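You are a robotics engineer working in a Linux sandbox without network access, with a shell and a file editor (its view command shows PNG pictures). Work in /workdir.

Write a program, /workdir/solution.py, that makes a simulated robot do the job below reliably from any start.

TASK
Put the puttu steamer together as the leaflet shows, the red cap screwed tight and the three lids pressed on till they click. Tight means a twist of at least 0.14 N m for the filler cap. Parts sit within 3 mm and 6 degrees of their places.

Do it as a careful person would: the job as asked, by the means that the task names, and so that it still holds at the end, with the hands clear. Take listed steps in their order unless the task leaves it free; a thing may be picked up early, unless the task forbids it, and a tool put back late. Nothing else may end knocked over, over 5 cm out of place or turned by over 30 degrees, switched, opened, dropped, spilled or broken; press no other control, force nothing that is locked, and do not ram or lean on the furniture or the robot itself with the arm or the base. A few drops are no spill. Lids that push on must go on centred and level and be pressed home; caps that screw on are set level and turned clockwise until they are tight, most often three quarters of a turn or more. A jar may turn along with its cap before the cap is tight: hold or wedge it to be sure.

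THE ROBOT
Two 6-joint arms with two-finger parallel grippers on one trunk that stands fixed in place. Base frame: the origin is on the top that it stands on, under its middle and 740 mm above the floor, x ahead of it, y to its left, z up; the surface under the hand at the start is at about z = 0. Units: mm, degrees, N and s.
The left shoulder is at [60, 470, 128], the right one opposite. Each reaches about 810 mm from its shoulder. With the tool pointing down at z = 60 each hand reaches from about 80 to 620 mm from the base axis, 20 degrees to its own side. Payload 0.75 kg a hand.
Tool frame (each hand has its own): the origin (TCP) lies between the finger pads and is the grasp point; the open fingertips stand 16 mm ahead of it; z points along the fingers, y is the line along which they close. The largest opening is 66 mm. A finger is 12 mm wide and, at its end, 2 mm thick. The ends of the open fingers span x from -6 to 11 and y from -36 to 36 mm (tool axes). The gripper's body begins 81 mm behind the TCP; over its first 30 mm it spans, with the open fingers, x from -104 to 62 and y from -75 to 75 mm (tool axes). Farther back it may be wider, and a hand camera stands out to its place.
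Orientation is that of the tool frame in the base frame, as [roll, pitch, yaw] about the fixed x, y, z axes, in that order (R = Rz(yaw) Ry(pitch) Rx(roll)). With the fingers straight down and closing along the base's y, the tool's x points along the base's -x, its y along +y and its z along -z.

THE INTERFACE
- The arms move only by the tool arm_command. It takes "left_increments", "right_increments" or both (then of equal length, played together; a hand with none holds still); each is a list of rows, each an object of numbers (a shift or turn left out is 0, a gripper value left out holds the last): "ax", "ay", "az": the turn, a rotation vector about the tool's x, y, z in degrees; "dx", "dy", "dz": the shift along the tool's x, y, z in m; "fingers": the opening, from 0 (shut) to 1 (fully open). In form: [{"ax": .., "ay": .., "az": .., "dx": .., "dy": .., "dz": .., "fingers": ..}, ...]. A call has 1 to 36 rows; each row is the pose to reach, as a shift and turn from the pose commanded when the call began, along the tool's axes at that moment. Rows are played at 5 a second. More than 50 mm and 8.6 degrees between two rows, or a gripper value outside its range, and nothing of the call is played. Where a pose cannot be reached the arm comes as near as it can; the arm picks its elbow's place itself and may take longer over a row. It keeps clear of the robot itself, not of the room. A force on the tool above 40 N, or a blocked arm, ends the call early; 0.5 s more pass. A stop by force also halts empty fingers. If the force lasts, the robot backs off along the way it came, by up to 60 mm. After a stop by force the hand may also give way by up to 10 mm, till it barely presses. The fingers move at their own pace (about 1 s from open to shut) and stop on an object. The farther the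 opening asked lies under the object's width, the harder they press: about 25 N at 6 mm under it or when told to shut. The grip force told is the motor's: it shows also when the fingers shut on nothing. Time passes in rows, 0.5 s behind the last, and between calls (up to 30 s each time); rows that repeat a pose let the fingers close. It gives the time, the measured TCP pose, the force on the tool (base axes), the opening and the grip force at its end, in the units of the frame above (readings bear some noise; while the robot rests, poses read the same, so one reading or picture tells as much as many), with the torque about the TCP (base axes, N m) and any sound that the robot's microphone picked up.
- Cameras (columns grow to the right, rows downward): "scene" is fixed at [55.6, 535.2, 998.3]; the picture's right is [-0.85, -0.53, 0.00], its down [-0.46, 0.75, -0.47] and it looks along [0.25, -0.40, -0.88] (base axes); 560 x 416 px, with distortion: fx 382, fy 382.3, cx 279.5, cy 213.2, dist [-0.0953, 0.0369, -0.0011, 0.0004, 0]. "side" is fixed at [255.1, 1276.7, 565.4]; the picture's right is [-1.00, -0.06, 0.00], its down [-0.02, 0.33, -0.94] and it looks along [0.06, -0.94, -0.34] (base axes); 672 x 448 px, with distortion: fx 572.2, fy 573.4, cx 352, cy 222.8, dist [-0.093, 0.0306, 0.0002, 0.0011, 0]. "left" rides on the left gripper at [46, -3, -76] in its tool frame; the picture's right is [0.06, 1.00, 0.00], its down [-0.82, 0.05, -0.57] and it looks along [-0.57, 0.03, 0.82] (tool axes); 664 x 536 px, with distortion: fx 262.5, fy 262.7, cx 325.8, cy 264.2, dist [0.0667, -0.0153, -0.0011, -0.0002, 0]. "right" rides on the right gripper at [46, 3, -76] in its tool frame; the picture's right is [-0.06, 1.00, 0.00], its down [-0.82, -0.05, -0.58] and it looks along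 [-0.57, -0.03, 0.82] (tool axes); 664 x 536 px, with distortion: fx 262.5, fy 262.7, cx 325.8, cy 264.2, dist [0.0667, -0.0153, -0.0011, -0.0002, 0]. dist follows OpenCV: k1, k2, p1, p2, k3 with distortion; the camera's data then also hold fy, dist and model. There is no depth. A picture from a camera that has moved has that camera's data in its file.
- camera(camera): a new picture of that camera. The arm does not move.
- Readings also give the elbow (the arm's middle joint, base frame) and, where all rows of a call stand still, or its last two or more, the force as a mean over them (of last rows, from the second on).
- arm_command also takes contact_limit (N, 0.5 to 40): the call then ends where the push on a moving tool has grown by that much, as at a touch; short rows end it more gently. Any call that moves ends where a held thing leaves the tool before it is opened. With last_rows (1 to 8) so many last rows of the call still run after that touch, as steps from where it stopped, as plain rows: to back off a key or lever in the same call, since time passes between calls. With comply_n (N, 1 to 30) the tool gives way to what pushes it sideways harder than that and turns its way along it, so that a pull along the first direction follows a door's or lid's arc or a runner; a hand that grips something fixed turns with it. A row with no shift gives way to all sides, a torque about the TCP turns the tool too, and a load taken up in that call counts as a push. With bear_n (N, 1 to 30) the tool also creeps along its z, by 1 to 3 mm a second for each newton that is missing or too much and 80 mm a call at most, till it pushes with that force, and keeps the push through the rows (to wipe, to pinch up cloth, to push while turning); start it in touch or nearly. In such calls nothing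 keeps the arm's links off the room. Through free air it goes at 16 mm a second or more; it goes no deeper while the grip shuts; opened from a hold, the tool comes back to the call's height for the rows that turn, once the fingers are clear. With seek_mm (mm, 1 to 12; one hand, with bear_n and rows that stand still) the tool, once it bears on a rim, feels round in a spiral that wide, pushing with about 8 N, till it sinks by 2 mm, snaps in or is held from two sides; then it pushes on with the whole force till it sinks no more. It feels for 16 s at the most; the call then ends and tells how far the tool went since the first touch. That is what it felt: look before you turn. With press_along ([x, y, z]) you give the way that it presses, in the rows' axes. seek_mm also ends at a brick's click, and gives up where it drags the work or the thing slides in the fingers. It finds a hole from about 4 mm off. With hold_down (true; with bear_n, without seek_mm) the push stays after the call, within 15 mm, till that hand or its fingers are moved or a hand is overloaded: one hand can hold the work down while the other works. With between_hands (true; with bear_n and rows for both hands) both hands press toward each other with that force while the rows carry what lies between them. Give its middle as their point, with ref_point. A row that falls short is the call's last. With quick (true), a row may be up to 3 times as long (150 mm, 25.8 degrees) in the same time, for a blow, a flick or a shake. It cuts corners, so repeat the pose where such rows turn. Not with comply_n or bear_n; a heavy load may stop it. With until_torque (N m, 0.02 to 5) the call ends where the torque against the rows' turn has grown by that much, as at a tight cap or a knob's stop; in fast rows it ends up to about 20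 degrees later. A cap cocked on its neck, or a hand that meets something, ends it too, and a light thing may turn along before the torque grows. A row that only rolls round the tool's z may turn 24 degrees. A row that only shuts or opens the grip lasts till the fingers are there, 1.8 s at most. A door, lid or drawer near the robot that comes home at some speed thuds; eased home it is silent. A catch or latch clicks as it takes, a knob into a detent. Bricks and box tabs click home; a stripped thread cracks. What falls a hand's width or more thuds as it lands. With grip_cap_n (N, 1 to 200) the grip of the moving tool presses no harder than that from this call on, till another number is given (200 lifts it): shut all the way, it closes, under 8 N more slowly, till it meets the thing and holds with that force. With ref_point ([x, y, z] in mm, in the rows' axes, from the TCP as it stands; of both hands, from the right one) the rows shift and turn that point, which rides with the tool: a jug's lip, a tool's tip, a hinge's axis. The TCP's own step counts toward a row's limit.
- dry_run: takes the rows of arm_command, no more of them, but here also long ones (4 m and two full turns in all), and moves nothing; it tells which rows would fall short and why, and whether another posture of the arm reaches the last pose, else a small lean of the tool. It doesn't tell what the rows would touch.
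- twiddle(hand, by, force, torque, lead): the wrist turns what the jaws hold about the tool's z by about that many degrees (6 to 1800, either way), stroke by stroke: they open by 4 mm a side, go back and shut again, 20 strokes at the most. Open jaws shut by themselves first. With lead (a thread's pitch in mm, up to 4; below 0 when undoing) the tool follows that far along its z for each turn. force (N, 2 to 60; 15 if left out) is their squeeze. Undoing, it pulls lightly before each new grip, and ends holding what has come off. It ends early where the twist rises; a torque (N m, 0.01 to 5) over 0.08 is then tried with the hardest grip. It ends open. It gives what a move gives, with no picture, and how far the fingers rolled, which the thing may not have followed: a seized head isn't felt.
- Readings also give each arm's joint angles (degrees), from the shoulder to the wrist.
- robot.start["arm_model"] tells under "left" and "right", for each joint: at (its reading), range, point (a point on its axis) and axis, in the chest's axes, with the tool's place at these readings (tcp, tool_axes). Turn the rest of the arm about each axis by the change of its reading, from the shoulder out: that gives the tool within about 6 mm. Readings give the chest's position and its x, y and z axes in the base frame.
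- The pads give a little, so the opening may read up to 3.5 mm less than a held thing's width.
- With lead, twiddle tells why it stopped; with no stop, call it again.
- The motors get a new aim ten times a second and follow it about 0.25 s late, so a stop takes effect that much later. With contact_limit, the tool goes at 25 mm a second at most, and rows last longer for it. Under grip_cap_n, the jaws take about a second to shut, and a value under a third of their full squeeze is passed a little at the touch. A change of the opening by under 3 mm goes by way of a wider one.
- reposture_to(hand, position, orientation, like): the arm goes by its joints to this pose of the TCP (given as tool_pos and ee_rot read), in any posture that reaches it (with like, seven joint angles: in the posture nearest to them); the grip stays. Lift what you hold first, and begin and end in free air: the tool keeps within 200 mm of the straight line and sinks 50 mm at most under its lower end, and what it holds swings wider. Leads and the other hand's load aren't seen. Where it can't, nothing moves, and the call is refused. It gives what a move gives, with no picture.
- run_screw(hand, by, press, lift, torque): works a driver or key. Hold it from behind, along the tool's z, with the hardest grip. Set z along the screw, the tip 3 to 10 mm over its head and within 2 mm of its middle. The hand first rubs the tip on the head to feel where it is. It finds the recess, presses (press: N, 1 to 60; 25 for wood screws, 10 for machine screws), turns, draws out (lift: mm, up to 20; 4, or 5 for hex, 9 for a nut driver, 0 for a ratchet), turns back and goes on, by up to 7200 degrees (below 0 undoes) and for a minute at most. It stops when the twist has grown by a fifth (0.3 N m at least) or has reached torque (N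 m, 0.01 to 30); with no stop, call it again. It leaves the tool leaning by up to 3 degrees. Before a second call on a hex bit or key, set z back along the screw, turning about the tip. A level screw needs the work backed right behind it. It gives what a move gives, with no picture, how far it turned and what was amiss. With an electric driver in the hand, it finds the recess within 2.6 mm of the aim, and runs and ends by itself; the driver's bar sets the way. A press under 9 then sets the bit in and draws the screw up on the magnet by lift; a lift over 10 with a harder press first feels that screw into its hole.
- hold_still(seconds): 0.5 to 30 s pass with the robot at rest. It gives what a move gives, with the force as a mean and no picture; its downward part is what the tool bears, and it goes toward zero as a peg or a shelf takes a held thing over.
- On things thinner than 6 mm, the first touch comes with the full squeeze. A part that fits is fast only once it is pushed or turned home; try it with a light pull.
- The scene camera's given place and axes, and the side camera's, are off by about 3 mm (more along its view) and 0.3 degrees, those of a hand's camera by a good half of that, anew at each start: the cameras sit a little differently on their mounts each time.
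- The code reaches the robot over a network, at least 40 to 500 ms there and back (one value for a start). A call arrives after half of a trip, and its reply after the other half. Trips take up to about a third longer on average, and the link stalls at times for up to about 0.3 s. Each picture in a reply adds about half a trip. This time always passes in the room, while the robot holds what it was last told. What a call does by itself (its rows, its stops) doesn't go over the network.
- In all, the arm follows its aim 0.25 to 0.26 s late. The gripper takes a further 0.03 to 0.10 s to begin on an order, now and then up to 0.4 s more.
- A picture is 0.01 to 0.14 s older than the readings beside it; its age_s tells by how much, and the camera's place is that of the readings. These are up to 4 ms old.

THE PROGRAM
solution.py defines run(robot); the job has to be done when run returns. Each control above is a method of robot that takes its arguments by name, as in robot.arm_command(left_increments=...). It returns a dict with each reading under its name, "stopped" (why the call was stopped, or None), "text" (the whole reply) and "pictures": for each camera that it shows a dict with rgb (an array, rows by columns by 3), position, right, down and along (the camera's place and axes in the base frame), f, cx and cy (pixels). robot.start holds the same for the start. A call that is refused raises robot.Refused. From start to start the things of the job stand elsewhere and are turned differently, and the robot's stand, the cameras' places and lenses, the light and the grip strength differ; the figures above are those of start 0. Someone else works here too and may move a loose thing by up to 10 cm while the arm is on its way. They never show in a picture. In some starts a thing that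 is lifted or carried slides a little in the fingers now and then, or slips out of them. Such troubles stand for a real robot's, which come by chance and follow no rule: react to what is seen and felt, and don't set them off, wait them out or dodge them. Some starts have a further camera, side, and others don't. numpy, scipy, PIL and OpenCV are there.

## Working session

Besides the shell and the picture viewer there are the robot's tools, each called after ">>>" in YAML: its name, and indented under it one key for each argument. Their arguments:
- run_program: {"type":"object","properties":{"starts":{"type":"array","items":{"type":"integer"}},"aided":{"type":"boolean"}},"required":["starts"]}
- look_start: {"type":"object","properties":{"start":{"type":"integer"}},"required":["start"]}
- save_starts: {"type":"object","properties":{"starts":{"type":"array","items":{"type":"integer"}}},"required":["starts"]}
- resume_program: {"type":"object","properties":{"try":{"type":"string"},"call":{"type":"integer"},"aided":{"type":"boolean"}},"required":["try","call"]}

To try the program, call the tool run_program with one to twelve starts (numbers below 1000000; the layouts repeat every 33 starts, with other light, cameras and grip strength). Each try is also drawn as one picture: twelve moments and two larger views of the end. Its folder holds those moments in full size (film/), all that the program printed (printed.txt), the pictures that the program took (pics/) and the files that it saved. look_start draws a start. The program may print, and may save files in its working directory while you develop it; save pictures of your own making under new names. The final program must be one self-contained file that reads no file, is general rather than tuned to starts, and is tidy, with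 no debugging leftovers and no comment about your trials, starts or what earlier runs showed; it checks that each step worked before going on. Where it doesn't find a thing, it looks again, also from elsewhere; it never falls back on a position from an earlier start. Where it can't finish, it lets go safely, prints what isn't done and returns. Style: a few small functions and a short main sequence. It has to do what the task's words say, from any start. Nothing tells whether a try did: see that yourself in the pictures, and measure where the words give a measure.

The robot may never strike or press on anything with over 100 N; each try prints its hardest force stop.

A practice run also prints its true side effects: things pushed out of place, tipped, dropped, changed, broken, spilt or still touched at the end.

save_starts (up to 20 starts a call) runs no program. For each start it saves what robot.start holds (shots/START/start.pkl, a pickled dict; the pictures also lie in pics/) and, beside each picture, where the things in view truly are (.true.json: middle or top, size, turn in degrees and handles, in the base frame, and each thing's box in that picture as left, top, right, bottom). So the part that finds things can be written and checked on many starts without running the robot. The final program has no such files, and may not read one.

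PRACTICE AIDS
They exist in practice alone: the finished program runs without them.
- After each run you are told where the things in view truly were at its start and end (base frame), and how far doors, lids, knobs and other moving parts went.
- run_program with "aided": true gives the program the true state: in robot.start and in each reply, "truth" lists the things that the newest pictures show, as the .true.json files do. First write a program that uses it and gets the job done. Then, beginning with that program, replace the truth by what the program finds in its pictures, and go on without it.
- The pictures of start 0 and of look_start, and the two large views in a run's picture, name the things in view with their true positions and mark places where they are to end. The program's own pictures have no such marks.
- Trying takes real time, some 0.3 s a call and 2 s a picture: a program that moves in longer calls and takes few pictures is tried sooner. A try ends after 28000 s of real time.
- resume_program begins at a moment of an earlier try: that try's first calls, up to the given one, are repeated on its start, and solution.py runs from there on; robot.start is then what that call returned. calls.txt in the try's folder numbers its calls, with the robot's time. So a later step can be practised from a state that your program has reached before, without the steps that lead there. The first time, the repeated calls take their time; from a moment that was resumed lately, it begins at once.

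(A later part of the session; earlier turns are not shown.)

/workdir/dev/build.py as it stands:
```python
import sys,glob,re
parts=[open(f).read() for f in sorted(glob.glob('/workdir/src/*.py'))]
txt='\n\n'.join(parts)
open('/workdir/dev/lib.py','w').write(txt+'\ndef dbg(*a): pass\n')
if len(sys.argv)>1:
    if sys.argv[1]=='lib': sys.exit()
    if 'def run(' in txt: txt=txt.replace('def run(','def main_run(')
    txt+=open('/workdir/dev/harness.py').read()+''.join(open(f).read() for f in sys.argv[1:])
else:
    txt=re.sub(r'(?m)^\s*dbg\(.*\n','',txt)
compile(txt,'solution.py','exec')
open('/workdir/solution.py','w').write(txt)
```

```bash
cd /workdir && cat src/e_find.py src/f_plan.py
```

```text
# ---------------------------------------------------------------- finding the parts

HANDLE_BARS = np.array([(x, y, 61.) for x in (123, -123) for y in (-15, -5, 5, 15)])


def nearest(views, point, count=5):
    return sorted(views, key=lambda view: norm((view.pose[:3, 3] - point) * [1.5, 1.5, 1]))[:count]


def best_views(bench, views, point, count=5):
    return nearest([view for view in views if view.shows(point[None], bench.parts)[0]], point, count)


def slide_to_edges(bench, views, shape, rest, yaw, spot):
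    """The place at which a part, resting and turned so, covers a spot and best meets the views' edges."""
    tilt, height = rest
    reach = max(shape.radius, shape.height / 2 * np.sin(tilt * DEG))
    along, across = np.meshgrid(np.arange(-reach, reach + 1, 3), np.arange(-shape.radius, shape.radius + 1, 3))
    places = bench.ground(apply(shift(*spot) @ turn('z', yaw), np.c_[along.ravel(), across.ravel(), 0 * along.ravel()]))
    part = shape.resting(spot, rest, yaw)
    score = 0
    for view in views:
        points, normals = outline(part, view, bench.beside(part), 6)
        score = score + (edge_fit(view, view.project(points + (places - spot)[:, None]), normals, 2) - CHANCE).sum(1)
    return score.max(), shape.resting(places[score.argmax()], rest, yaw)


def has_room(bench, part):
    """Tells whether a part can be there without being inside something else."""
    skin = part_spheres(part)[:, :3]
    return bench.distances(part.middle + 4 * UP) > 0 and all(distance_to(other, skin).min() > -10 for other in bench.parts)


def identify(bench, views, shapes, spot):
    """How surely a part of one of these shapes covers a spot, and that part."""
    views, found = best_views(bench, views, spot + 20 * UP), [(0, 0, None)]
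    tipped = 45 if abs(bench.on_board(spot[None])[0]) < 70 else 0
    for least, most in ((0, tipped), (46, 180)) if views else ():
        guesses = []
        for shape, rest in [(shape, rest) for shape in shapes for rest in shape.rests if least <= rest[0] <= most]:
            count = 1 if rest[0] % 180 == 0 else int(8 + shape.height / 4)
            slid = [slide_to_edges(bench, views, shape, rest, k * 2 * np.pi / count, spot) for k in range(count)]
            guesses += sorted(slid, key=lambda guess: -guess[0])[:2]
        for _, part in sorted(guesses, key=lambda guess: -guess[0])[:4]:
            score = bench.locate(part, views, 3, least=0) * has_room(bench, part)
            size = sum(len(outline(part, view)[0]) for view in views)
            found.append(((score - CHANCE - .02 * (part.tilt > 6 * DEG)) * np.sqrt(size), score, part))
            dbg('guess', spot, part, score, found[-1][0])
        if CAP not in shapes and any(score > SURE + .1 for _, score, _ in found):
            break
    return max(found, key=lambda guess: guess[0])[1:]


def bare_share(views, points, pot):
    """How often the views show bare ground at these points."""
    return np.concatenate([sample(view.classes()[..., 1], view.project(points))[view.shows(points, [pot])] for view in views]).mean()


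def find_pot(bench, views):
    """Finds the pot where it was, or else on the widest covered patch; of three turns that suit its nozzles, the handles decide."""
    known = bench.pot
    bench.parts = known.riders if known else []
    if known and bench.locate(known, best_views(bench, views, known.middle + 190 * UP, 6), 7, least=LIKELY):
        return known
    room = ndimage.gaussian_filter(cover(bench, views)[0], 50 / GRID_STEP)
    spot = GRID[np.unravel_index(room.argmax(), room.shape)]
    bench.parts = []
    views = best_views(bench, views, spot + 100 * UP, 6)
    pots = [Part(POT, shift(*spot) @ turn('z', yaw * DEG)) for yaw in range(0, 180, 15)]
    scores = [bench.locate(pot, views, 10, least=0) for pot in pots]
    dbg('pots', spot, np.array(scores) * 100)
    if max(scores) < LIKELY:
        raise Trouble('the pot is not to be seen')
    pot = pots[np.argmax(scores)]
    poses = pot.pose @ turn('z', np.array([0, 120, 240]) * DEG)
    if known:
        known.move(poses[(poses[:, :3, 0] @ known.pose[:3, 0]).argmax()])
        return known
    return Part(POT, min(poses, key=lambda pose: bare_share(views, apply(pose, HANDLE_BARS), pot)))


def shown(bench, views, part, least):
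    """Tells whether the views show a part on the steamer, and corrects its pose; None if they do not show its place."""
    views = nearest([view for view in views if len(outline(part, view, bench.beside(part))[0]) > 15], part.middle)
    return bench.locate(part, views, 2.5, 4 if part.shape is TUBE else 1, least) if views else None


def check_seats(bench, views):
    """Forgets the parts that are no longer in their seats."""
    for seat in bench.seats:
        if seat.part and (seat.shape is TUBE or not seat.home):
            if all(shown(bench, views, part, .5) == 0 for part in (seat.part, *seat.part.riders) if part is seat.part or part.shape is LID):
                seat.part = None
    bench.parts = [bench.pot, *bench.pot.riders]


def search_seats(bench, views):
    """Looks for missing parts in the empty seats, into which they may have fallen."""
    for seat in bench.seats:
        part = Part(seat.shape, seat.pose(HANDLING[seat.shape].seat + 1))
        if seat.shape in bench.missing and not seat.part and shown(bench, views, part, LIKELY):
            seat.part = part
            bench.parts.append(part)


def cover(bench, views):
    """For each grid cell, how surely something stands on it, something red, and something of coir."""
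    _, covered, red, coir = np.max([bench.shares(views, height) for height in (5, 20)], 0)
    covered = np.maximum(covered, np.minimum(bench.shares(views, TUBE.height)[1], 2.5 * covered))
    free = bench.distances(GRID + 36 * UP, bench.parts) > 22
    return covered * free * (GRID[..., 0] > bench.near + 15) * (GRID[..., 1] < bench.left - 15), red, coir


def find_parts(bench, views):
    """Finds the pot and the parts, on it and on the table."""
    bench.pot = find_pot(bench, views)
    bench.parts = [bench.pot, *bench.pot.riders]
    check_seats(bench, views)
    search_table(bench, views)
    search_seats(bench, views)


def blot_out(covered, cells, part):
    """Takes the cells that a known part covers off the map."""
    near = norm(cells - part.middle, axis=-1) < 190
    covered[near] *= np.min([distance_to(part, cells[near] + z * UP) for z in (3, 20, 50)], 0) > 12


def search_table(bench, views):
    """Tries the covered spots one after the other, until all parts are found."""
    cells, scores = bench.ground(GRID), {}
    covered, red, coir = cover(bench, views)
    for part in bench.parts + [Part(HANDLES, bench.pot.pose)]:
        blot_out(covered, cells, part)
    if CAP in bench.missing:
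        covered = np.maximum(covered, red * (cells[..., 2] > BOARD_TOP))
    for _ in range(45):
        sure = [part.shape for part in bench.parts if scores.get(part, 1) > SURE]
        missing = [shape for shape, count in WANTED.items() if sure.count(shape) < count]
        peaks = ndimage.gaussian_filter(covered ** 2, 2)
        peak = np.unravel_index(peaks.argmax(), peaks.shape)
        if not missing or peaks[peak] < .04:
            break
        around = norm(cells - cells[peak], axis=-1) < 20
        family = [CAP] if red[around].max() > .6 else [COIR] if coir[around].max() > .7 else [TUBE, SIEVE, LID]
        score, part = identify(bench, views, [shape for shape in family if shape in missing], cells[peak])
        dbg('spot', cells[peak], peaks[peak], red[around].max(), coir[around].max(), part, score)
        covered[around] = 0
        if score > LIKELY:
            scores[part] = score
            bench.parts.append(part)
            blot_out(covered, cells, part)
    for part in sorted(scores, key=scores.get):
        if sum(other.shape is part.shape for other in bench.parts) > WANTED[part.shape]:
            bench.parts.remove(part)
# ---------------------------------------------------------------- choosing grips

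@dataclass
class Handling:
    """How a kind of part is held and fitted. Heights are those of its foot, in the frame of what it goes onto."""
    holds: tuple        # height, distance from its axis, width there, how far ahead of the TCP, least and greatest lean
    entry: float        # where it first touches
    seat: float         # where it belongs
    drops: tuple        # heights above its seat from which it may be let go
    room: float         # how far the fingers open to let it go there
    stages: tuple = ()  # ways to put it down on the way to standing it up: tilt in degrees, height of its middle


HANDLING = {
    CAP: Handling(((13, 0, 30, 9, 0, 60), (9.5, 0, 30, 10, 70, 140)), 94, 85, (0,), 9, ((90, 15),)),
    TUBE: Handling(((100, 0, 50.5, 4, 0, 60), (80, 0, 50.5, 4, 0, 70), (62, 0, 50.5, 4, 40, 140)), 100, 82.5, (0,), 22, ((92, 28),)),
    SIEVE: Handling(((82, 0, 11.5, 10, 0, 50), (42, 0, 3, 10, 50, 140)), 125, 17.5, (20, 30, 40, 50, 60), 6, ((100, 13),)),
    COIR: Handling(((24, 0, 60, 6, 0, 60), (20, 0, 60, 6, 70, 140)), 125, 36, (0, 15, 30, 45, 60, 70), 22, ((90, 30),)),
    LID: Handling(((24, 0, 17, 10, 0, 60), (7, 0, 57.5, 10, 70, 140), (2, 27, 4, 11, 140, 180), (2, -27, 4, 11, 140, 180)),
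                  125, 113, (0,), 22, ((35, 29), (140, 17)))}
SPINS = turn('z', np.arange(0, 360, 10) * DEG)
PAD_MIDDLE = 2.5
HOVER, LIFT = 20., 45.
ROOM_TO_TAKE = 22.
EXTRA_MOVE = 3.
STRETCHED = 44 * DEG     # an elbow straighter than this leaves little reach in hand
TIGHT, FIRM = .28, .34      # N m at the wrist, of which its own friction takes up to 0.1


@dataclass(eq=False)
class Grip:
    """A way to hold a part: the tool's pose in the part's frame, and the part's width between the fingers."""
    shape: Shape
    tool: np.ndarray
    width: float

    @property
    def lean(self):
        return np.arctan2(-self.tool[2, 0], -self.tool[2, 2])

    @cached_property
    def standoff(self):
        """How far the hand draws back to be clear of the part."""
        return 45 - part_spheres(Part(self.shape, inv(self.tool)))[:, 2].min()

    def opening(self, room):
        return min(self.width + room, FULL_OPENING)

    def spun(self, spin):
        return Grip(self.shape, spin @ self.tool, self.width)

    def on(self, part, back=0.):
        """The tool's pose at a part, or so far back from it."""
        return part.pose @ self.tool @ shift(z=-back)


def grips(shape):
    return [Grip(shape, shift(0, aside, height) @ leaning(0, side * lean * DEG) @ shift(-PAD_MIDDLE, 0, -reach), width)
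            for height, aside, width, reach, least, most in HANDLING[shape].holds
            for lean in range(least, most + 1, 10) for side in (1, -1) if lean or side > 0]


def held_grip(arm):
    return Grip(arm.load.part.shape, inv(arm.load.pose), arm.load.width)


def strain(bench, arm, grip, poses, rise, room, skip=()):
    """How awkward it is to take or leave a part at poses, with a way up by rise; infinite where it cannot be done."""
    tools, wide = poses @ grip.tool, grip.opening(room)
    steps = [(tools, wide), (tools @ shift(z=-grip.standoff / 2), wide), (tools @ shift(z=-grip.standoff), wide),
             (shift(z=rise / 2) @ tools, grip.width), (shift(z=rise) @ tools, grip.width)]
    postures = [arm.solve(tools) for tools, _ in steps]
    q = np.array(postures)
    slack = np.minimum(q - JOINT_LOW, JOINT_HIGH - q) / (np.array([20, 12, 30, 40, 25, 25]) * DEG)
    awkward = (np.maximum(1 - slack, 0) ** 2).sum(-1) * 2 + (q[..., 3] / 1.5) ** 2 + (q[..., 5] / 4) ** 2
    brink = np.maximum(1 - 3 * slack.min((0, -1)), (STRETCHED - q[..., 2].min(0)) / (STRETCHED - JOINT_LOW[2]))
    cost = (1 + tools[..., 2, 2]) * 2 + awkward.mean(0) + 20 * np.maximum(brink, 0) ** 2
    above_table = apply(tools, hand_spheres(wide)[:, :3])[..., 2].min(-1) > -3
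    cost = np.where((brink < 1) & (np.abs(q - q[0]) < 1).all((0, -1)) & above_table, cost, np.inf)
    for q, (_, opening) in zip(postures, steps):
        possible = np.isfinite(cost)
        if possible.any():
            gaps = bench.gaps(arm, q[possible], hand_spheres(opening), skip)
            tight, least = np.maximum(1 - gaps / 14, 0) ** 2, gaps.min(-1)
            crowded = tight[:, :56].mean(-1) * 3 + tight[:, 56:].max(-1) * 2 + np.maximum(1.5 - least, 0) ** 2
            cost[possible] += np.where(least > -3, crowded, np.inf)
    return cost


def rise_from(poses):
    """How far a part is lifted at first: from the steamer, till it is over the tubes."""
    return np.where(poses[..., 2, 3] > 110, np.maximum(228 - poses[..., 2, 3], 30), LIFT)


def taking(bench, arm, grip, part, poses):
    """The strain of taking the part from poses, or of setting it down there, for each spin."""
    poses = poses[..., None, :, :] @ SPINS
    return strain(bench, arm, grip, poses, rise_from(poses), ROOM_TO_TAKE, [part])


def fitting(bench, arm, grip, seat, skip=()):
    """The strain of fitting a part into its seat, for each height of letting go and each spin."""
    handling = HANDLING[seat.shape]
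    drops = np.array(handling.drops)[:, None]
    poses, rise = seat.pose(handling.seat + drops) @ SPINS, handling.entry + HOVER - handling.seat - drops
    slant = (grip.lean / {CAP: .25, SIEVE: .5}.get(seat.shape, .6)) ** 2 * (1 if grip.lean > 0 else 3)
    return strain(bench, arm, grip, poses, rise, handling.room, skip) + (drops / 40) ** 2 + slant + (grip.width != handling.holds[0][2]) * 1e3


def resting_places(bench, part, stages):
    """Poses at free, flat spots where the part could be set down for another grip."""
    shape, spots = part.shape, bench.ground(GRID[80:210:7, 100:434:7].reshape(-1, 3))
    room = bench.distances(spots + 90 * UP, [part])
    for other in bench.parts:
        if other is not part:
            room = np.minimum(room, distance_to(other, spots + 15 * UP))
    room = np.where(np.abs(bench.on_board(spots)) > shape.radius + 12, room, 0)
    wish = np.minimum(room, 85) - np.abs(spots[:, 1]) / 15 - np.abs(spots[:, 0] - 280) / 15
    poses = []
    for _ in range(8):
        best = np.where(room > shape.radius + 22, wish, -np.inf).argmax()
        if room[best] <= shape.radius + 22:
            break
        poses.append(shift(*spots[best]))
        for stage, yaw in itertools.product(stages, np.arange(0, 360, 30) * DEG):
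            pose = shape.resting(spots[best], stage, yaw).pose
            axis = apply(pose, np.outer([0, .5, 1], UP * shape.height))
            flat = bench.on_board(axis) * np.sign(bench.on_board(spots[best])) > 12
            if flat.all() and (bench.distances(axis * [1, 1, 0] + 50 * UP, [part]) > 35).all():
                poses.append(pose)
        room[norm(spots - spots[best], axis=1) < 80] = 0
    return np.array(poses).reshape(-1, 4, 4)


def plan(bench, part, seat, staged):
    """The easiest way of a part to a seat: its cost, the first arm and grip, and where that grip sets it down, if not there."""
    options = [(arm, grip) for arm in bench.arms for grip in grips(part.shape) if abs(grip.lean) < part.tilt + 75 * DEG]
    doubt = np.array([1.5 * bench.tries[arm, part.shape, grip.lean] for arm, grip in options])
    take = np.array([taking(bench, arm, grip, part, part.pose).min() for arm, grip in options]) + doubt
    finish = np.array([fitting(bench, arm, grip, seat, [part]).min() for arm, grip in options])
    ways = [(cost, *option, None) for cost, option in zip(take + finish, options)]
    if staged:
        rests = resting_places(bench, part, HANDLING[part.shape].stages if part.tilt > 45 * DEG else ())
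        rest = np.array([taking(bench, arm, grip, part, rests).min(-1) for arm, grip in options])
        onward = np.full(len(rests), np.inf)
        for _ in range(3):
            onward = (rest + (doubt + np.minimum(finish, (rest + onward).min(1, initial=np.inf)))[:, None]).min(0) + EXTRA_MOVE
        ways += [(take[i] + rest[i, k] + onward[k], *options[i], rests[k]) for i, k in np.ndindex(rest.shape)]
    return min(ways, key=lambda way: way[0])
```

```bash
cd /workdir && cat src/g_skills.py src/h_main.py
```

```text
# ---------------------------------------------------------------- taking and setting down

def approach(bench, arm, part, grip, guide):
    """Brings the open hand close before a part by the sight of a guide, itself or what it rides on; gives the views."""
    bench.travel(arm, arm.solve(grip.on(part, grip.standoff)), FULL_OPENING)
    views = [bench.look(arm)]
    score = bench.locate(guide, views, 7)
    if score:
        arm.glide(grip.on(part, grip.standoff - 25))
        views.append(bench.look(arm))
    if not score or not bench.locate(guide, views, 2, least=.68 * score):
        raise Trouble(f'the {part.shape.name} is not where it was')
    return views


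def reverse(bench, part, views):
    """Takes a part to lie the other way round if the views show it better so; tells whether they do."""
    pose, score = part.pose, bench.locate(part, views, 1, least=0)
    part.pose = pose @ shift(z=part.shape.height) @ turn('x', np.pi)
    better = bench.locate(part, views, 2, least=score + .04)
    if not better:
        part.pose = pose
    return bool(better)


def grasp(bench, arm, part, grip, room):
    """Takes the approached hand round a part and shuts it."""
    arm.fingers(grip.opening(room))
    for _ in range(3):
        if abs((inv(grip.on(part)) @ arm.tool)[1, 3]) > 1:
            arm.glide(grip.on(part, grip.standoff - 25), 4)
    dbg('lined', untwist(inv(grip.on(part)) @ arm.tool))
    for back, step, push in ((12, 7, None), (0, 4, 0)):
        arm.glide(grip.on(part, back), step, push=push)
        dbg('at grip', untwist(inv(grip.on(part, back)) @ arm.tool))
        if norm((inv(grip.on(part, back)) @ arm.tool)[:3, 3]) > 9:
            raise Trouble(f'the hand does not get to the {part.shape.name}')
    arm.fingers(0)
    dbg('shut', arm.opening, arm.reply[arm.side + '_finger_force'], arm.force)
    if not grip.width - 4.5 < arm.opening < grip.width + 2:
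        raise Trouble(f'the {part.shape.name} was missed')
    pose = inv(arm.tool) @ part.pose
    pose = twist(np.r_[0, 0, 0, np.cross(pose[:3, 2], unit(pose[:3, 2] * [1, 0, 1]))]) @ pose
    pose[1, 3] = inv(grip.tool)[1, 3]
    arm.load, arm.clicked = Load(part, grip.width, pose, pose, arm.tool), False
    bench.parts.remove(part)


def let_go(bench, arm, room, fall=0.):
    """Opens the fingers and draws the hand back; gives the part."""
    arm.press(0)
    part, grip, way = arm.load.part, held_grip(arm), arm.tool
    part.move(way @ arm.load.pose @ shift(z=-fall))
    arm.load = None
    bench.parts.append(part)
    arm.fingers(grip.opening(room))
    dbg('opened', untwist(inv(way) @ arm.tool), arm.force)
    arm.draw_back(way @ shift(z=-grip.standoff))
    arm.fingers(FULL_OPENING)
    return part


def lower_to_table(bench, arm, pose):
    tool = pose @ inv(arm.load.pose)
    arm.glide(shift(z=8) @ tool, 12)
    arm.glide(shift(z=-4) @ tool, 3, push=0)
    dbg('set down', untwist(inv(tool) @ arm.tool), arm.force)
    part = let_go(bench, arm, ROOM_TO_TAKE)
    if not bench.locate(part, [bench.look(arm)], 7, least=LIKELY):
        raise Trouble(f'the {part.shape.name} did not stay where it was put')


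def pick(bench, arm, part, grip):
    """Lifts a part, unless it turns out to lie the other way round; if it slides in the fingers, it is put back."""
    grip = grip.spun(SPINS[taking(bench, arm, grip, part, part.pose).argmin()])
    views = approach(bench, arm, part, grip, part)
    if part.shape in (CAP, TUBE) and reverse(bench, part, views):
        dbg('== reversed', part)
        return
    grasp(bench, arm, part, grip, ROOM_TO_TAKE)
    gripped, pose = arm.load.pose, arm.tool @ arm.load.pose
    arm.glide(shift(z=rise_from(pose)) @ arm.tool, 12)
    bench.look(arm)
    if norm((arm.load.pose @ inv(gripped))[:3, 3]) > 7 and pose[2, 3] < 110:
        dbg('sliding')
        lower_to_table(bench, arm, pose)


def set_down(bench, arm, poses):
    """Sets the held part down at the handiest of these poses; upright and away from the pot, if it can."""
    near_pot = norm(poses[:, :2, 3] - bench.pot.pose[:2, 3], axis=1) < 240
    cost = taking(bench, arm, held_grip(arm), None, poses) + (2 * (poses[:, 2, 2] < .9) + 4 * near_pot)[:, None]
    if not np.isfinite(cost).any():
        raise Trouble(f'there is no place to put the {arm.load.part.shape.name}')
    place, spin = np.unravel_index(cost.argmin(), cost.shape)
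    pose = poses[place] @ SPINS[spin]
    bench.travel(arm, arm.solve(shift(z=LIFT) @ pose @ inv(arm.load.pose)))
    bench.look(arm)
    lower_to_table(bench, arm, pose)


def put_back(bench, arm):
    """Leaves the held part where it was taken, however it now sits in the fingers."""
    bench.travel(arm, arm.solve(shift(z=LIFT) @ arm.load.origin))
    with suppress(Trouble):
        arm.glide(shift(z=2) @ arm.load.origin, 5)
    if arm.load:
        let_go(bench, arm, ROOM_TO_TAKE)


def pushing(bench, part, step):
    """The ease, the arm and the tool poses of the freest way for shut fingers to push a part by a step."""
    way, options = unit(step), [(-np.inf, None, None)]
    rear = part.middle + way * ((part_spheres(part)[:, :3] - part.middle) @ way).min()
    for gap, lean, heading, arm in itertools.product((14, 35), np.arange(-30, 31, 10) * DEG, np.arange(4) * 90 * DEG, bench.arms):
        line = bench.ground(rear + np.array([-gap * way, -gap * way, step - 10 * way]))
        line[:, 2] = line[:, 2].max() + np.array([80, 8, 8])
        tools = shift(*line.T) @ leaning(np.arctan2(way[1], way[0]) + heading, lean) @ shift(z=-16)
        postures = arm.solve(np.r_[tools, between(tools[1], tools[2], [.3, .6])])
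        if within_limits(postures, 5 * DEG).all() and np.ptp(postures, axis=0).max() < 1.5:
            room = min(bench.gaps(arm, postures[:2], hand_spheres(0)).min(), bench.gaps(arm, postures, hand_spheres(0), [part]).min())
            options.append((min(room, 10) - abs(lean) - abs(np.cos(heading)), arm, tools))
    return max(options, key=lambda option: option[0])


def shove(bench, part, seat, cost):
    """Pushes a part, best along its axis, to where it is easier to take, if there is such a place; tells whether it did."""
    pose, skin, best = part.pose, part_spheres(part)[:, :3], None
    for angle, length in itertools.product(np.arange(12) * 30 * DEG, (35, 55, 80)):
        step = turn('z', np.arctan2(pose[1, 2], pose[0, 2]) + angle)[:3, 0] * length
        effort = EXTRA_MOVE + length / 30 + 15 * abs(np.sin(angle))
        free = bench.distances(np.r_[skin + step / 2, skin + step] + 5 * UP, [part]).min() > -4
        if effort < cost and free and (skin + step)[:, 0].min() > bench.near + 20:
            ease, arm, tools = pushing(bench, part, step)
            part.pose = shift(*step) @ pose
            if ease > -2 and (then := plan(bench, part, seat, True)[0] + effort) < cost:
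                cost, best = then, (arm, tools, step)
            part.pose = pose
    dbg('== shove', part, cost, best and best[2])
    if best:
        arm, (above, behind, end), step = best
        bench.travel(arm, arm.solve(above), 0)
        arm.glide(behind, 10)
        arm.glide(end, 4)
        part.pose = shift(*step) @ pose
        for height in (0, 80):
            arm.glide(shift(*height * UP - 20 * unit(step)) @ end, 10)
        arm.fingers(FULL_OPENING)
        bench.locate(part, [bench.look(arm)], 10)
    return bool(best)


# ---------------------------------------------------------------- fitting

def look_at(bench, arm, near, pose, radius):
    """Takes a view from that tool pose, close to near, from which the camera sees most of a circle."""
    angles = np.arange(24) * 15 * DEG
    circle = apply(pose, radius * np.c_[np.cos(angles), np.sin(angles), 0 * angles])
    side, spheres = near[:3, 1], riding_spheres(arm)
    steps = [back * np.cross(UP, side) + across * side + up * UP
             for back in (-20, 0, 30, 60) for across in (-65, -35, 35, 65) for up in (5, 40)]

    def merit(step):
        tool = shift(*step) @ near
        posture = arm.solve(tool)
        if not within_limits(posture, 8 * DEG) or bench.gaps(arm, posture[None], spheres).min() < 8:
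            return -np.inf
        return arm.view.imagined(tool).shows(circle, bench.parts).mean() - norm(step) / 300

    bench.travel(arm, arm.solve(shift(*max([0 * UP] + steps, key=merit)) @ near))
    return bench.look(arm)


def line_up(bench, arm, seat):
    """Brings the held part close over its seat; gives the height to let it go from and the tool pose for a height."""
    handling, cost = HANDLING[seat.shape], fitting(bench, arm, held_grip(arm), seat)
    drop, spin = np.unravel_index(cost.argmin(), cost.shape)
    dbg('fitting', cost.min(), handling.drops[drop], spin)
    if not np.isfinite(cost).any():
        raise Trouble(f'the {seat.shape.name} sits badly in the fingers')

    def tool(height):
        return seat.pose(height) @ SPINS[spin] @ inv(arm.load.pose)

    views = [look_at(bench, arm, tool(handling.entry + HOVER), seat.pose(handling.entry + 1), .8 * seat.shape.radius)]
    if not bench.locate(seat.base, views, 7, least=.5):
        raise Trouble(f'the {seat.base.shape.name} is not where it was')
    bench.travel(arm, arm.solve(tool(handling.entry + HOVER)))
    bench.locate(seat.base, views + [bench.look(arm)], 2)
    return handling.drops[drop], tool


def enter(bench, arm, seat, tool):
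    """Lowers the held part over the edge of its base.

    Where it catches, its height there tells how far the camera has misjudged its distance.
    """
    def offset():
        return seat.offset(arm.tool @ arm.load.pose) - entry * UP

    entry, aside = HANDLING[seat.shape].entry, np.zeros(3)
    for trust in (1, .5, 1.5, 0, 0):
        for height in (9, 6, 4):
            arm.glide(shift(*aside) @ tool(entry + height), 4)
            dbg('over', offset(), arm.force)
            if height < 9 and norm((offset() - aside @ seat.base.pose[:3, :3])[:2]) < .7:
                break
        arm.glide(shift(*aside[:2]) @ tool(entry - 11), 3, push=0)
        dbg('entered', offset(), arm.force)
        sight = seat.pose(entry)[:3, 3] - bench.look(arm).pose[:3, 3]
        if offset()[2] < -5:
            return
        aside = sight * np.clip(offset()[2], -4, 5) / sight[2] * trust + rng.normal(size=3) * [1, 1, 0] * (.7 if trust else 1.5)
        arm.glide(shift(z=14) @ arm.tool, 6)
        bench.locate(seat.base, [bench.look(arm)], 1)
    raise Trouble(f'the {seat.shape.name} does not go on')


def bring_home(bench, arm, seat, tool, drop=0):
    """Takes an entered part down to its seat, lets it go and looks whether it is home."""
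    handling, seat.part = HANDLING[seat.shape], arm.load.part
    if seat.shape is LID:
        for push in (10, 16, 24):
            if not arm.clicked:
                arm.glide(tool(handling.seat), 3, push=push)
                dbg('down', push, seat.offset(arm.tool @ arm.load.pose), arm.force)
        if not arm.clicked:
            seat.part = None
            raise Trouble('the lid does not click')
    else:
        arm.glide(tool(handling.seat + (drop or -3)), 8, push=0)
        dbg('down', seat.offset(arm.tool @ arm.load.pose), arm.force)
    let_go(bench, arm, handling.room, drop)
    seat.fast = seat.shape is LID
    if seat.shape is COIR:
        view = look_at(bench, arm, arm.tool, seat.part.pose @ shift(z=COIR.height + 1), COIR.radius + 1)
        bench.locate(seat.base, [view], 2)
    else:
        view = bench.look(arm)
    seen = bench.locate(seat.part, [view], 2, 4 if seat.shape is TUBE else 1)
    dbg('result', seat.offset(seat.part.pose), seat.part.tilt / DEG, seen)
    if seat.shape in (TUBE, COIR) and not seen:
        seat.part = None
        raise Trouble(f'the {seat.shape.name} is not to be seen in its place')


def insert(bench, arm, seat):
    """Lowers the held part onto or into its base and leaves it there."""
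    drop, tool = line_up(bench, arm, seat)
    enter(bench, arm, seat, tool)
    bring_home(bench, arm, seat, tool, drop)


def settle(bench, seat):
    """Takes hold of a part that sits high or askew, and pushes it home."""
    part, handling = seat.part, HANDLING[seat.shape]
    poses = np.array([part.pose, seat.pose(handling.seat + (30 if seat.shape is COIR else 0))])[:, None] @ SPINS
    options = [(arm, grip) for arm in bench.arms for grip in grips(part.shape) if abs(grip.lean) < 65 * DEG]
    cost = np.array([strain(bench, arm, grip, poses, 0, handling.room, [part]).sum(0) for arm, grip in options])
    option, spin = np.unravel_index(cost.argmin(), cost.shape)
    arm, grip = options[option]
    dbg('== settle', seat.shape.name, seat.offset(part.pose), part.tilt / DEG, arm.side, grip.lean / DEG, cost.min())
    if not np.isfinite(cost).any():
        raise Trouble(f'the {seat.shape.name} cannot be pushed home')
    approach(bench, arm, part, grip.spun(SPINS[spin]), seat.base if seat.shape is COIR else part)
    grasp(bench, arm, part, grip.spun(SPINS[spin]), handling.room)
    turned = inv(seat.pose(0)) @ arm.tool @ arm.load.pose
    upright = turn('z', np.arctan2(turned[1, 0], turned[0, 0]))
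    bring_home(bench, arm, seat, lambda height: seat.pose(height) @ upright @ inv(arm.load.pose))


def stroke(bench, arm, grip, cap):
    """The spins of the longest clockwise turn that an arm can give the cap in one grip."""
    spins = turn('z', np.arange(0, -720, -5) * DEG)
    tools = cap.pose @ spins @ grip.tool
    postures = arm.solve(tools)
    free = within_limits(postures, 7 * DEG) & within_limits(arm.solve(tools @ shift(z=-grip.standoff)), 4 * DEG)
    free[free] = bench.gaps(arm, postures[free], hand_spheres(grip.opening(HANDLING[CAP].room)), [cap]).min(1, initial=9) > 0
    runs, _ = ndimage.label(free)
    return spins[free & (runs == np.bincount(runs, free).argmax())][:64]


def wrench(arm, about):
    """Bears down on the cap, which holds the pot fast, and turns it degree by degree; tells whether it is tight."""
    arm.press(10)
    step, twists = inv(arm.tool) @ about @ turn('z', -DEG) @ inv(about) @ arm.tool, [0]
    while len(twists) < 16 and max(twists) < FIRM:
        arm.send([step] * 2)
        twists.append(-arm.torque @ arm.tool[:3, 2])
        dbg('step', untwist(arm.tool), arm.force, arm.torque * 100, [(t['yaw']) for t in arm.reply.get('truth', []) if t['name'] in ('filler cap', 'puttu steamer')])
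    return max(twists) > FIRM or sorted(twists)[-3] > TIGHT


def tighten(bench, seat):
    """Gives the cap on the neck one more turn, as far as the wrist goes or till it is tight."""
    cap = seat.part
    centred = [Grip(CAP, grip.tool @ shift(PAD_MIDDLE), grip.width) for grip in grips(CAP) if abs(grip.lean) < 35 * DEG]
    options = [(arm, grip, stroke(bench, arm, grip, cap)) for arm in bench.arms for grip in centred]
    arm, grip, spins = max(options, key=lambda option: len(option[2]) * np.cos(2.5 * option[1].lean))
    dbg('== stroke', arm.side, grip.lean / DEG, len(spins))
    if len(spins) < 6:
        raise Trouble('the cap cannot be reached')
    approach(bench, arm, cap, grip.spun(spins[0]), cap)
    grasp(bench, arm, cap, grip.spun(spins[0]), HANDLING[CAP].room)
    about = shift(*(arm.tool @ arm.load.pose)[:3, 3])
    way = arm.solve(about @ (inv(spins[0]) @ spins[1:]) @ inv(about) @ arm.tool)
    seat.fast = bool(arm.follow(way, push=6, until_torque=.1)) and wrench(arm, about)
    dbg('turned', seat.offset(arm.tool @ arm.load.pose), arm.force, arm.torque * 100, seat.fast)
    let_go(bench, arm, HANDLING[CAP].room)
    seat.base.pose[:2, 3] = cap.pose[:2, 3]
    cap.pose = seat.pose(HANDLING[CAP].seat)
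    bench.locate(seat.base, [bench.look(arm)], 3, yaw=6)


def fill(bench, seat):
    """Brings the handiest of the loose parts into a seat, or a step nearer to it."""
    loose = bench.loose(seat.shape)
    if not loose:
        raise Trouble(f'a {seat.shape.name} is missing')
    ways = [(*plan(bench, part, seat, False), part) for part in loose]
    if min(way[0] for way in ways) > 2 * EXTRA_MOVE:
        ways = [(*plan(bench, part, seat, True), part) for part in loose]
    cost, arm, grip, rest, part = min(ways, key=lambda way: way[0])
    dbg('==', seat.shape.name, part.middle, part.tilt / DEG, arm.side, grip.lean / DEG, grip.tool[2, 3], cost, rest is not None and Part(part.shape, rest))
    if cost > 20 and part.middle[2] < BOARD_TOP + 31 and shove(bench, part, seat, cost):
        return
    if cost > 500:
        raise Trouble(f'no {seat.shape.name} can be brought to its place')
    bench.tries[arm, part.shape, grip.lean] += 1
    pick(bench, arm, part, grip)
    if arm.load:
        insert(bench, arm, seat) if rest is None else set_down(bench, arm, rest[None])
    bench.tries[arm, part.shape, grip.lean] -= 1
# ---------------------------------------------------------------- the job

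def put_aside(bench, arm):
    """Sets down what a hand holds: at a free place, or else where it was taken."""
    with suppress(Trouble):
        arm.draw_back(shift(z=np.clip(260 - (arm.tool @ arm.load.pose)[2, 3], 1, 60)) @ arm.tool)
        if arm.load.seen:
            set_down(bench, arm, resting_places(bench, arm.load.part, HANDLING[arm.load.part.shape].stages))
    if arm.load:
        put_back(bench, arm)


def clear_hands(bench):
    """Empties both hands and takes them up and away from wherever a step has left them."""
    for arm in sorted(bench.arms, key=lambda arm: arm.tool[2, 3]):
        if arm.load and arm.load.part in bench.pot.riders:
            let_go(bench, arm, HANDLING[arm.load.part.shape].room)
        elif arm.load:
            put_aside(bench, arm)
        elif bench.pot and (arm.opening < FULL_OPENING - 4 or bench.gaps(arm, arm.joints[None], riding_spheres(arm)).min() < 8):
            arm.fingers(arm.opening + 8)
            arm.draw_back(arm.tool @ shift(z=-50))
        arm.fingers(FULL_OPENING)
        bench.park(arm)


def take_stock(bench):
    """Looks over the whole table and finds the parts; looks again from elsewhere if some are missing."""
    for _ in range(2):
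        views = [view for arm in bench.arms for view in bench.survey(arm)]
        if not bench.pot:
            bench.boards = calibrate(bench.arms, views)
            bench.measure_room(views)
        find_parts(bench, views)
        dbg('== stock', [shape.name for shape in bench.missing], [(seat.shape.name, seat.home) for seat in bench.seats if seat.part])
        if not bench.missing:
            break


def assemble(bench):
    """Works through the seats in the leaflet's order, the one farthest from the loose parts first."""
    for _ in range(60):
        seats = [seat for seat in bench.seats if not seat.home]
        if not seats:
            return
        supply = np.mean([part.middle for part in bench.loose(seats[0].shape) or [bench.pot]], 0)
        seat = max((seat for seat in seats if seat.shape is seats[0].shape),
                   key=lambda seat: (seat.part is not None, norm(seat.pose(0)[:3, 3] - supply)))
        step = fill if not seat.part else tighten if seat.shape is CAP else settle
        step(bench, seat)
    raise Trouble('there is no headway')


def finish(bench):
    """Leaves the hands empty and clear, and tells what is not done."""
    for _ in range(3):
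        try:
            clear_hands(bench)
            break
        except Exception as trouble:
            print('While finishing:', trouble)
    done = Counter(seat.shape for seat in bench.seats if seat.home) if bench.pot else Counter()
    left = [f'{count - done[shape]} x {shape.name}' for shape, count in WANTED.items() if done[shape] < count]
    print('Not done: ' + ', '.join(left) if left else 'The steamer is put together.')


def run(robot):
    bench = Bench(robot)
    for _ in range(20):
        try:
            clear_hands(bench)
            take_stock(bench)
            assemble(bench)
            break
        except Exception as trouble:
            print('Looking again:', trouble)
            dbg('== TROUBLE', str(trouble), '' if isinstance(trouble, Trouble) else repr(_tb.format_exc()[-900:]))
    finish(bench)
```

```bash
cd /workdir && python3 dev/build.py && cat dev/t_find.py | head -60 && cat dev/t6.py | head -40 && cat dev/drop2.py | head -70 && cat dev/harness.py | head -80
```

```text
from sv import *
def fmt(x):
    if isinstance(x,Part): return '%s@%s t%.0f'%(x.shape.name,x.middle.round(),x.tilt/DEG)
    if isinstance(x,np.ndarray): return str(x.round())
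    if isinstance(x,float): return '%.2f'%x
    return str(x)
LOG=[]
lib.dbg=lambda *a: LOG.append(a) if a[0]!='locate' else None
runs=RUNS[int(sys.argv[1][1])::2] if sys.argv[1][0]=='h' else [r for r in RUNS if r.split('start')[1] in sys.argv[1].split(',')]
for run in runs:
    b,V,P=survey(run);LOG.clear();t=time.time();find_parts(b,V);t=time.time()-t
    bad=[];err=[];left=list(b.parts)
    for p in P:
        q=min([q for q in left if q.shape is p.shape],key=lambda q:norm(q.middle-p.middle),default=None)
        if q is None or norm(q.middle-p.middle)>15: bad.append('MISS '+fmt(p)+'/%d'%p.t['tilt']);continue
        left.remove(q);e=norm(q.middle-p.middle);err.append(e)
        dy=(np.arctan2(q.pose[1,0],q.pose[0,0])/DEG-p.t['yaw']+60)%120-60 if p.shape is POT else 0
        if e>5 or abs(q.tilt/DEG-p.t['tilt'])>6 or abs(dy)>4: bad.append('OFF '+fmt(q)+' true '+fmt(p)+'/%d dy%.0f'%(p.t['tilt'],dy))
    print(run,'%.0fs'%t,'spots',sum(a[0]=='spot' for a in LOG),'err %.1f'%np.median(err),'low',sorted([round(float(a[-1]),2) for a in LOG if a[0]=='spot' and a[-2] in b.parts])[:3],'hi',max([round(float(a[-1]),2) for a in LOG if a[0]=='spot' and a[-2] not in b.parts]+[0]),bad,['FALSE '+fmt(q) for q in left],flush=True)
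    if len(sys.argv)>2:
        for a in LOG: print('  ',*map(fmt,a))
# t6.py run[:call] ... : redo the first survey after each slip/TROUBLE and compare with the truth
from off import *
import re
LOG=[];lib.dbg=lambda *a:LOG.append(a)
for arg in sys.argv[1:]:
    run,*sel=arg.split(':');r=Run(run);L=open(r.dir+'/dbg.txt').read().split('\n')
    T=[int(l.split()[0]) for l in L if '== TROUBLE' in l and re.search('slipped|shifted|left the|cap (is not|does)',l)];S=[int(l.split()[0]) for l in L if '== stock' in l]
    for t in map(int,sel) if sel else T[:5]:
        b=state(r.dir.split('/')[-1],t);s=min([x for x in S if x>t],default=None)
        if not s: continue
        for st in b.seats:
            if 'home' in st.__dict__: st.fast=st.__dict__.pop('home') and st.shape in(CAP,LID)
        V=[r.view(c) for c in r.files if t<c<=s and not any(f['call']==c and f['kind']=='held' for f in r.fits)][-20:];TT={}
        for v in V:
            for x in v.truth or []: TT[(x['name'],tuple(np.round(np.array(x['centre'])/8)))]=x
        TT=list(TT.values());bs={x['name']:x for x in TT if 'board' in x['name']}
        P=true_parts(TT,frame_from_boards(b.boards,list(bs.values())));LOG.clear();t0=time.time();find_parts(b,V);bad=[];left=list(b.parts);odd=[]
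        for p in P:
            q=min([q for q in b.parts if q.shape is p.shape],key=lambda q:norm(q.middle-p.middle),default=None)
            if q is None or norm(q.middle-p.middle)>15: bad.append('MISS '+fmt(p)+'/%d'%p.t['tilt']);continue
            if q in left: left.remove(q)
            if abs(q.tilt/DEG-p.t['tilt'])>10 and not(p.shape is COIR and abs(180-q.tilt/DEG-p.t['tilt'])<10): bad.append('OFF '+fmt(q)+'/%d'%p.t['tilt'])
            elif p.t['tilt']>45 and p.shape in(CAP,LID,COIR): odd.append('ok %s/%d'%(p.shape.name,p.t['tilt']))
        print(run,t,'%.0fs'%(time.time()-t0),odd,bad,['FALSE '+fmt(q) for q in left],flush=True);r.cache.clear()
        if sel:
            for a in LOG:
                if a[0]=='guess' and a[2].shape is CAP: print('  ',*map(fmt,a),a[2].pose[:3,2])

# ---- dev only: lets parts fall toppled on purpose, to exercise the recovery
import random as _rnd
_R=_rnd.Random();_plan={};_pick=pick
def pick(bench,arm,part,grip):
    if not _plan:
        _R.seed(int(abs(bench.arms[0].errors[0])*1e9));_plan.update({LID:_R.randrange(2),COIR:_R.randrange(3),_R.choice([CAP,TUBE]):0})
    _pick(bench,arm,part,grip)
    if part.shape in _plan and arm.load and part.tilt<.6:
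        _plan[part.shape]-=1
        if _plan[part.shape]==-1:
            c=[]
            for _ in range(1500):
                t=shift(_R.uniform(200,450),np.sign(arm.shoulder[1])*_R.uniform(100,400),_R.uniform(70,150))@leaning(_R.uniform(0,7),_R.choice([-1,1])*_R.uniform(40,100)*DEG)
                q=arm.solve(t);p=Part(part.shape,t@arm.load.pose)
                if within_limits(q,10*DEG) and p.tilt>85*DEG and bench.gaps(arm,q[None],riding_spheres(arm)).min()>15: c.append((p.middle[2]-p.tilt/DEG*_R.uniform(0,1),q))
            if c:
                bench.travel(arm,min(c,key=lambda x:x[0])[1]);dbg('== DROP',Part(part.shape,arm.tool@arm.load.pose))
                arm.fingers(arm.load.width+7);arm.fingers(0)

# ================= dev harness =================
import pickle as _pk, time as _tm, traceback as _tb, os as _os
_REC=None
class Rec:
    def __init__(s, robot): s._r=robot; s.start=robot.start; s.Refused=robot.Refused; s.log=[('start',{},robot.start)]; s.truth={}; s.n=0; s.clock=0; s.fits=[]; s._t(robot.start)
    def _t(s,r):
        if r.get('truth'): s.last_truth=r['truth']
        s.clock=r.get('clock',s.clock)
    def __getattr__(s,name):
        def call(**k):
            s.n+=1
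            r=getattr(s._r,name)(**k); s._t(r)
            s.log.append((name,k,dict(r,pictures={c:dict(p,rgb=None) for c,p in r.get('pictures',{}).items()})))
            if r.get('stopped') or 'out of reach' in r.get('text','') or 'heard' in r.get('text',''): dbg('EVENT',r['text'])
            return r
        return call
    def note(s,*a): s.log.append(('note',{},a))
    def save(s):
        _pk.dump(s.log,open('log.pkl','wb')); _pk.dump(s.fits,open('fits.pkl','wb'))
_View_init=View.__init__
def _vi(s,*a): _View_init(s,*a); s.call=_REC.n
View.__init__=_vi
def dbg(*a):
    out=[]
    for x in a:
        if isinstance(x,View): out.append('v%d'%x.call)
        elif isinstance(x,Part): out.append('%s@%s t%.0f'%(x.shape.name,x.middle.round(1),np.arccos(min(1,x.pose[2,2]))/DEG))
        elif isinstance(x,np.ndarray) and x.shape==(6,): out.append(str((x/[1,1,1,DEG,DEG,DEG]).round(1)))
        elif isinstance(x,np.ndarray): out.append(str(x.round(1)))
        elif isinstance(x,float): out.append('%.2f'%x)
        elif isinstance(x,str) and '\n' in x: out.append(' | '.join(l for l in x.split('\n') if not l.startswith(('left_','right_','chest','clock','head','right joints','left joints')))[:300])
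        else: out.append(str(x))
    if len(a)>2 and isinstance(a[1],View) and isinstance(a[2],Part):
        v=a[1]; _REC.fits.append(dict(kind=a[0],call=v.call,shape=a[2].shape.name,pose=a[2].pose.copy(),score=a[3],side=v.arm.side,errors=v.arm.errors.copy(),carried=[(p.shape.name,p.pose.copy()) for p in v.carried],
            others=[(p.shape.name,p.pose.copy()) for p in _BENCH[0].parts] if _BENCH else []))
    with open('dbg.txt','a') as f: f.write('%d %.0fs '%(_REC.n,_REC.clock)+' '.join(out)+'\n')
_BENCH=[]
_Bench_init=Bench.__init__
def _bi(s,*a): _Bench_init(s,*a); _BENCH[:]=[s]
Bench.__init__=_bi
np.set_printoptions(precision=2,suppress=True,linewidth=200)
def run(robot):
    global _REC
    rec=_REC=Rec(robot)
    try: globals().get('experiment',main_run)(rec)
    except BaseException: print(_tb.format_exc()[-200:]); dbg(_tb.format_exc())
    finally: rec.save(); import resource; dbg('CPU',_tm.process_time(),'MB',resource.getrusage(0).ru_maxrss//1024)
class _P(_pk.Pickler):
    def persistent_id(s,o):
        if isinstance(o,Shape): return 'shape:'+o.name
        if isinstance(o,Rec): return 'robot'
        if isinstance(o,View): return 'view'
    def reducer_override(s,o):
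        if isinstance(o,type) and o.__name__ in('Bench','Arm','Part','Seat','Load'): return eval,('__import__("lib").'+o.__name__,)
        return NotImplemented
_dbg=dbg
def dbg(*a):
    _dbg(*a)
    if isinstance(a[0],str) and a[0].startswith(('== TROUBLE','== shove','== settle')) and _BENCH:
        try: _P(open('state_%d.pkl'%_REC.n,'wb')).dump(_BENCH[0])
        except Exception as e: _dbg('nostate',repr(e))
_TR=[];_dbg2=dbg
class _Stop(BaseException): pass
def dbg(*a):
    _dbg2(*a)
    if isinstance(a[0],str) and a[0].startswith('== TROUBLE'):
        _TR.append(a[1])
        if len(_TR)>=4 and len(set(_TR[-4:]))==1: raise _Stop()
```

```bash
cd /workdir/dev && export OMP_NUM_THREADS=1 && (time python3 t_find.py h0 > /tmp/h0.txt 2>&1) 2>&1 | grep real & cd /workdir/dev && export OMP_NUM_THREADS=1 && python3 t_find.py h1 > /tmp/h1.txt 2>&1; wait; cat /tmp/h0.txt /tmp/h1.txt | cut -c1-220
```

```text
real	6m1.188s
009_start0 29s spots 13 err 1.1 low [0.74, 0.77, 0.77] hi 0 [] []
009_start2 35s spots 21 err 0.9 low [0.68, 0.79, 0.79] hi 0.47 [] []
009_start4 32s spots 15 err 1.2 low [0.68, 0.82, 0.83] hi 0.0 [] []
012_start6 27s spots 13 err 1.1 low [0.76, 0.76, 0.77] hi 0 [] []
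011_start8 29s spots 13 err 1.4 low [0.67, 0.73, 0.8] hi 0 [] []
010_start10 30s spots 14 err 1.1 low [0.78, 0.78, 0.81] hi 0.0 [] []
012_start12 31s spots 13 err 1.4 low [0.71, 0.74, 0.8] hi 0 [] []
012_start14 28s spots 13 err 1.0 low [0.75, 0.77, 0.8] hi 0 [] []
012_start16 58s spots 28 err 1.3 low [0.78, 0.8, 0.8] hi 0.53 [] []
012_start18 31s spots 16 err 1.2 low [0.75, 0.77, 0.8] hi 0.45 [] []
010_start1 28s spots 14 err 1.2 low [0.79, 0.83, 0.83] hi 0.0 [] []
009_start3 30s spots 13 err 1.1 low [0.74, 0.75, 0.78] hi 0 [] []
012_start5 26s spots 13 err 1.0 low [0.8, 0.81, 0.81] hi 0 [] []
012_start7 90s spots 45 err 2.2 low [0.62, 0.63, 0.72] hi 0.48 [] []
012_start9 28s spots 13 err 1.2 low [0.73, 0.78, 0.83] hi 0 [] []
012_start11 40s spots 17 err 1.6 low [0.65, 0.74, 0.75] hi 0.0 [] []
012_start13 27s spots 13 err 1.4 low [0.73, 0.75, 0.76] hi 0 [] []
012_start15 39s spots 19 err 1.3 low [0.71, 0.71, 0.72] hi 0.48 [] []
012_start17 38s spots 32 err 0.7 low [0.69, 0.72, 0.74] hi 0.51 [] []
010_start32 25s spots 13 err 0.9 low [0.78, 0.82, 0.82] hi 0 [] []
```

```bash
cd /workdir/dev && export OMP_NUM_THREADS=1 && (python3 t6.py 021_start116 > /tmp/a.txt 2>&1 &  python3 t6.py 021_start113 021_start112 > /tmp/b.txt 2>&1; wait); cut -c1-260 /tmp/a.txt /tmp/b.txt; cat /workdir/dev/shove3.py
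```

```text
021_start116 179 36s [] [] []
021_start116 623 10s [] [] []
021_start116 750 77s [] ['OFF lid@[ 223. -349.   21.] t138/114'] []
021_start116 1253 8s ['ok lid/114'] [] []
021_start116 1543 8s ['ok lid/114'] [] []
021_start113 48 18s [] [] []
021_start113 221 19s [] [] []
021_start113 367 17s [] [] []
021_start113 426 16s [] [] []
021_start113 736 10s [] [] []
021_start112 61 19s ['ok cap/180'] [] []
021_start112 344 12s [] [] []
021_start112 399 23s [] [] []
021_start112 525 15s [] [] []
021_start112 667 39s [] [] []

# ---- dev only: pushes each dropped part once in a chance direction, to exercise shove
_fill=fill;_pushed=Counter()
def fill(bench,seat):
    global plan
    for part in bench.loose(seat.shape):
        if seat.shape is not SIEVE and _pushed[seat.shape]<1 and part.middle[2]<43 and (part.tilt>.8 or _plan.get(seat.shape,0)<0):
            _pushed[seat.shape]+=1;real=plan;plan=lambda *a:(_R.uniform(0,150),)
            try:
                before=part.middle;shove(bench,part,seat,1e3);dbg('== pushed',part,part.middle-before)
            finally: plan=real
            return
    _fill(bench,seat)
```

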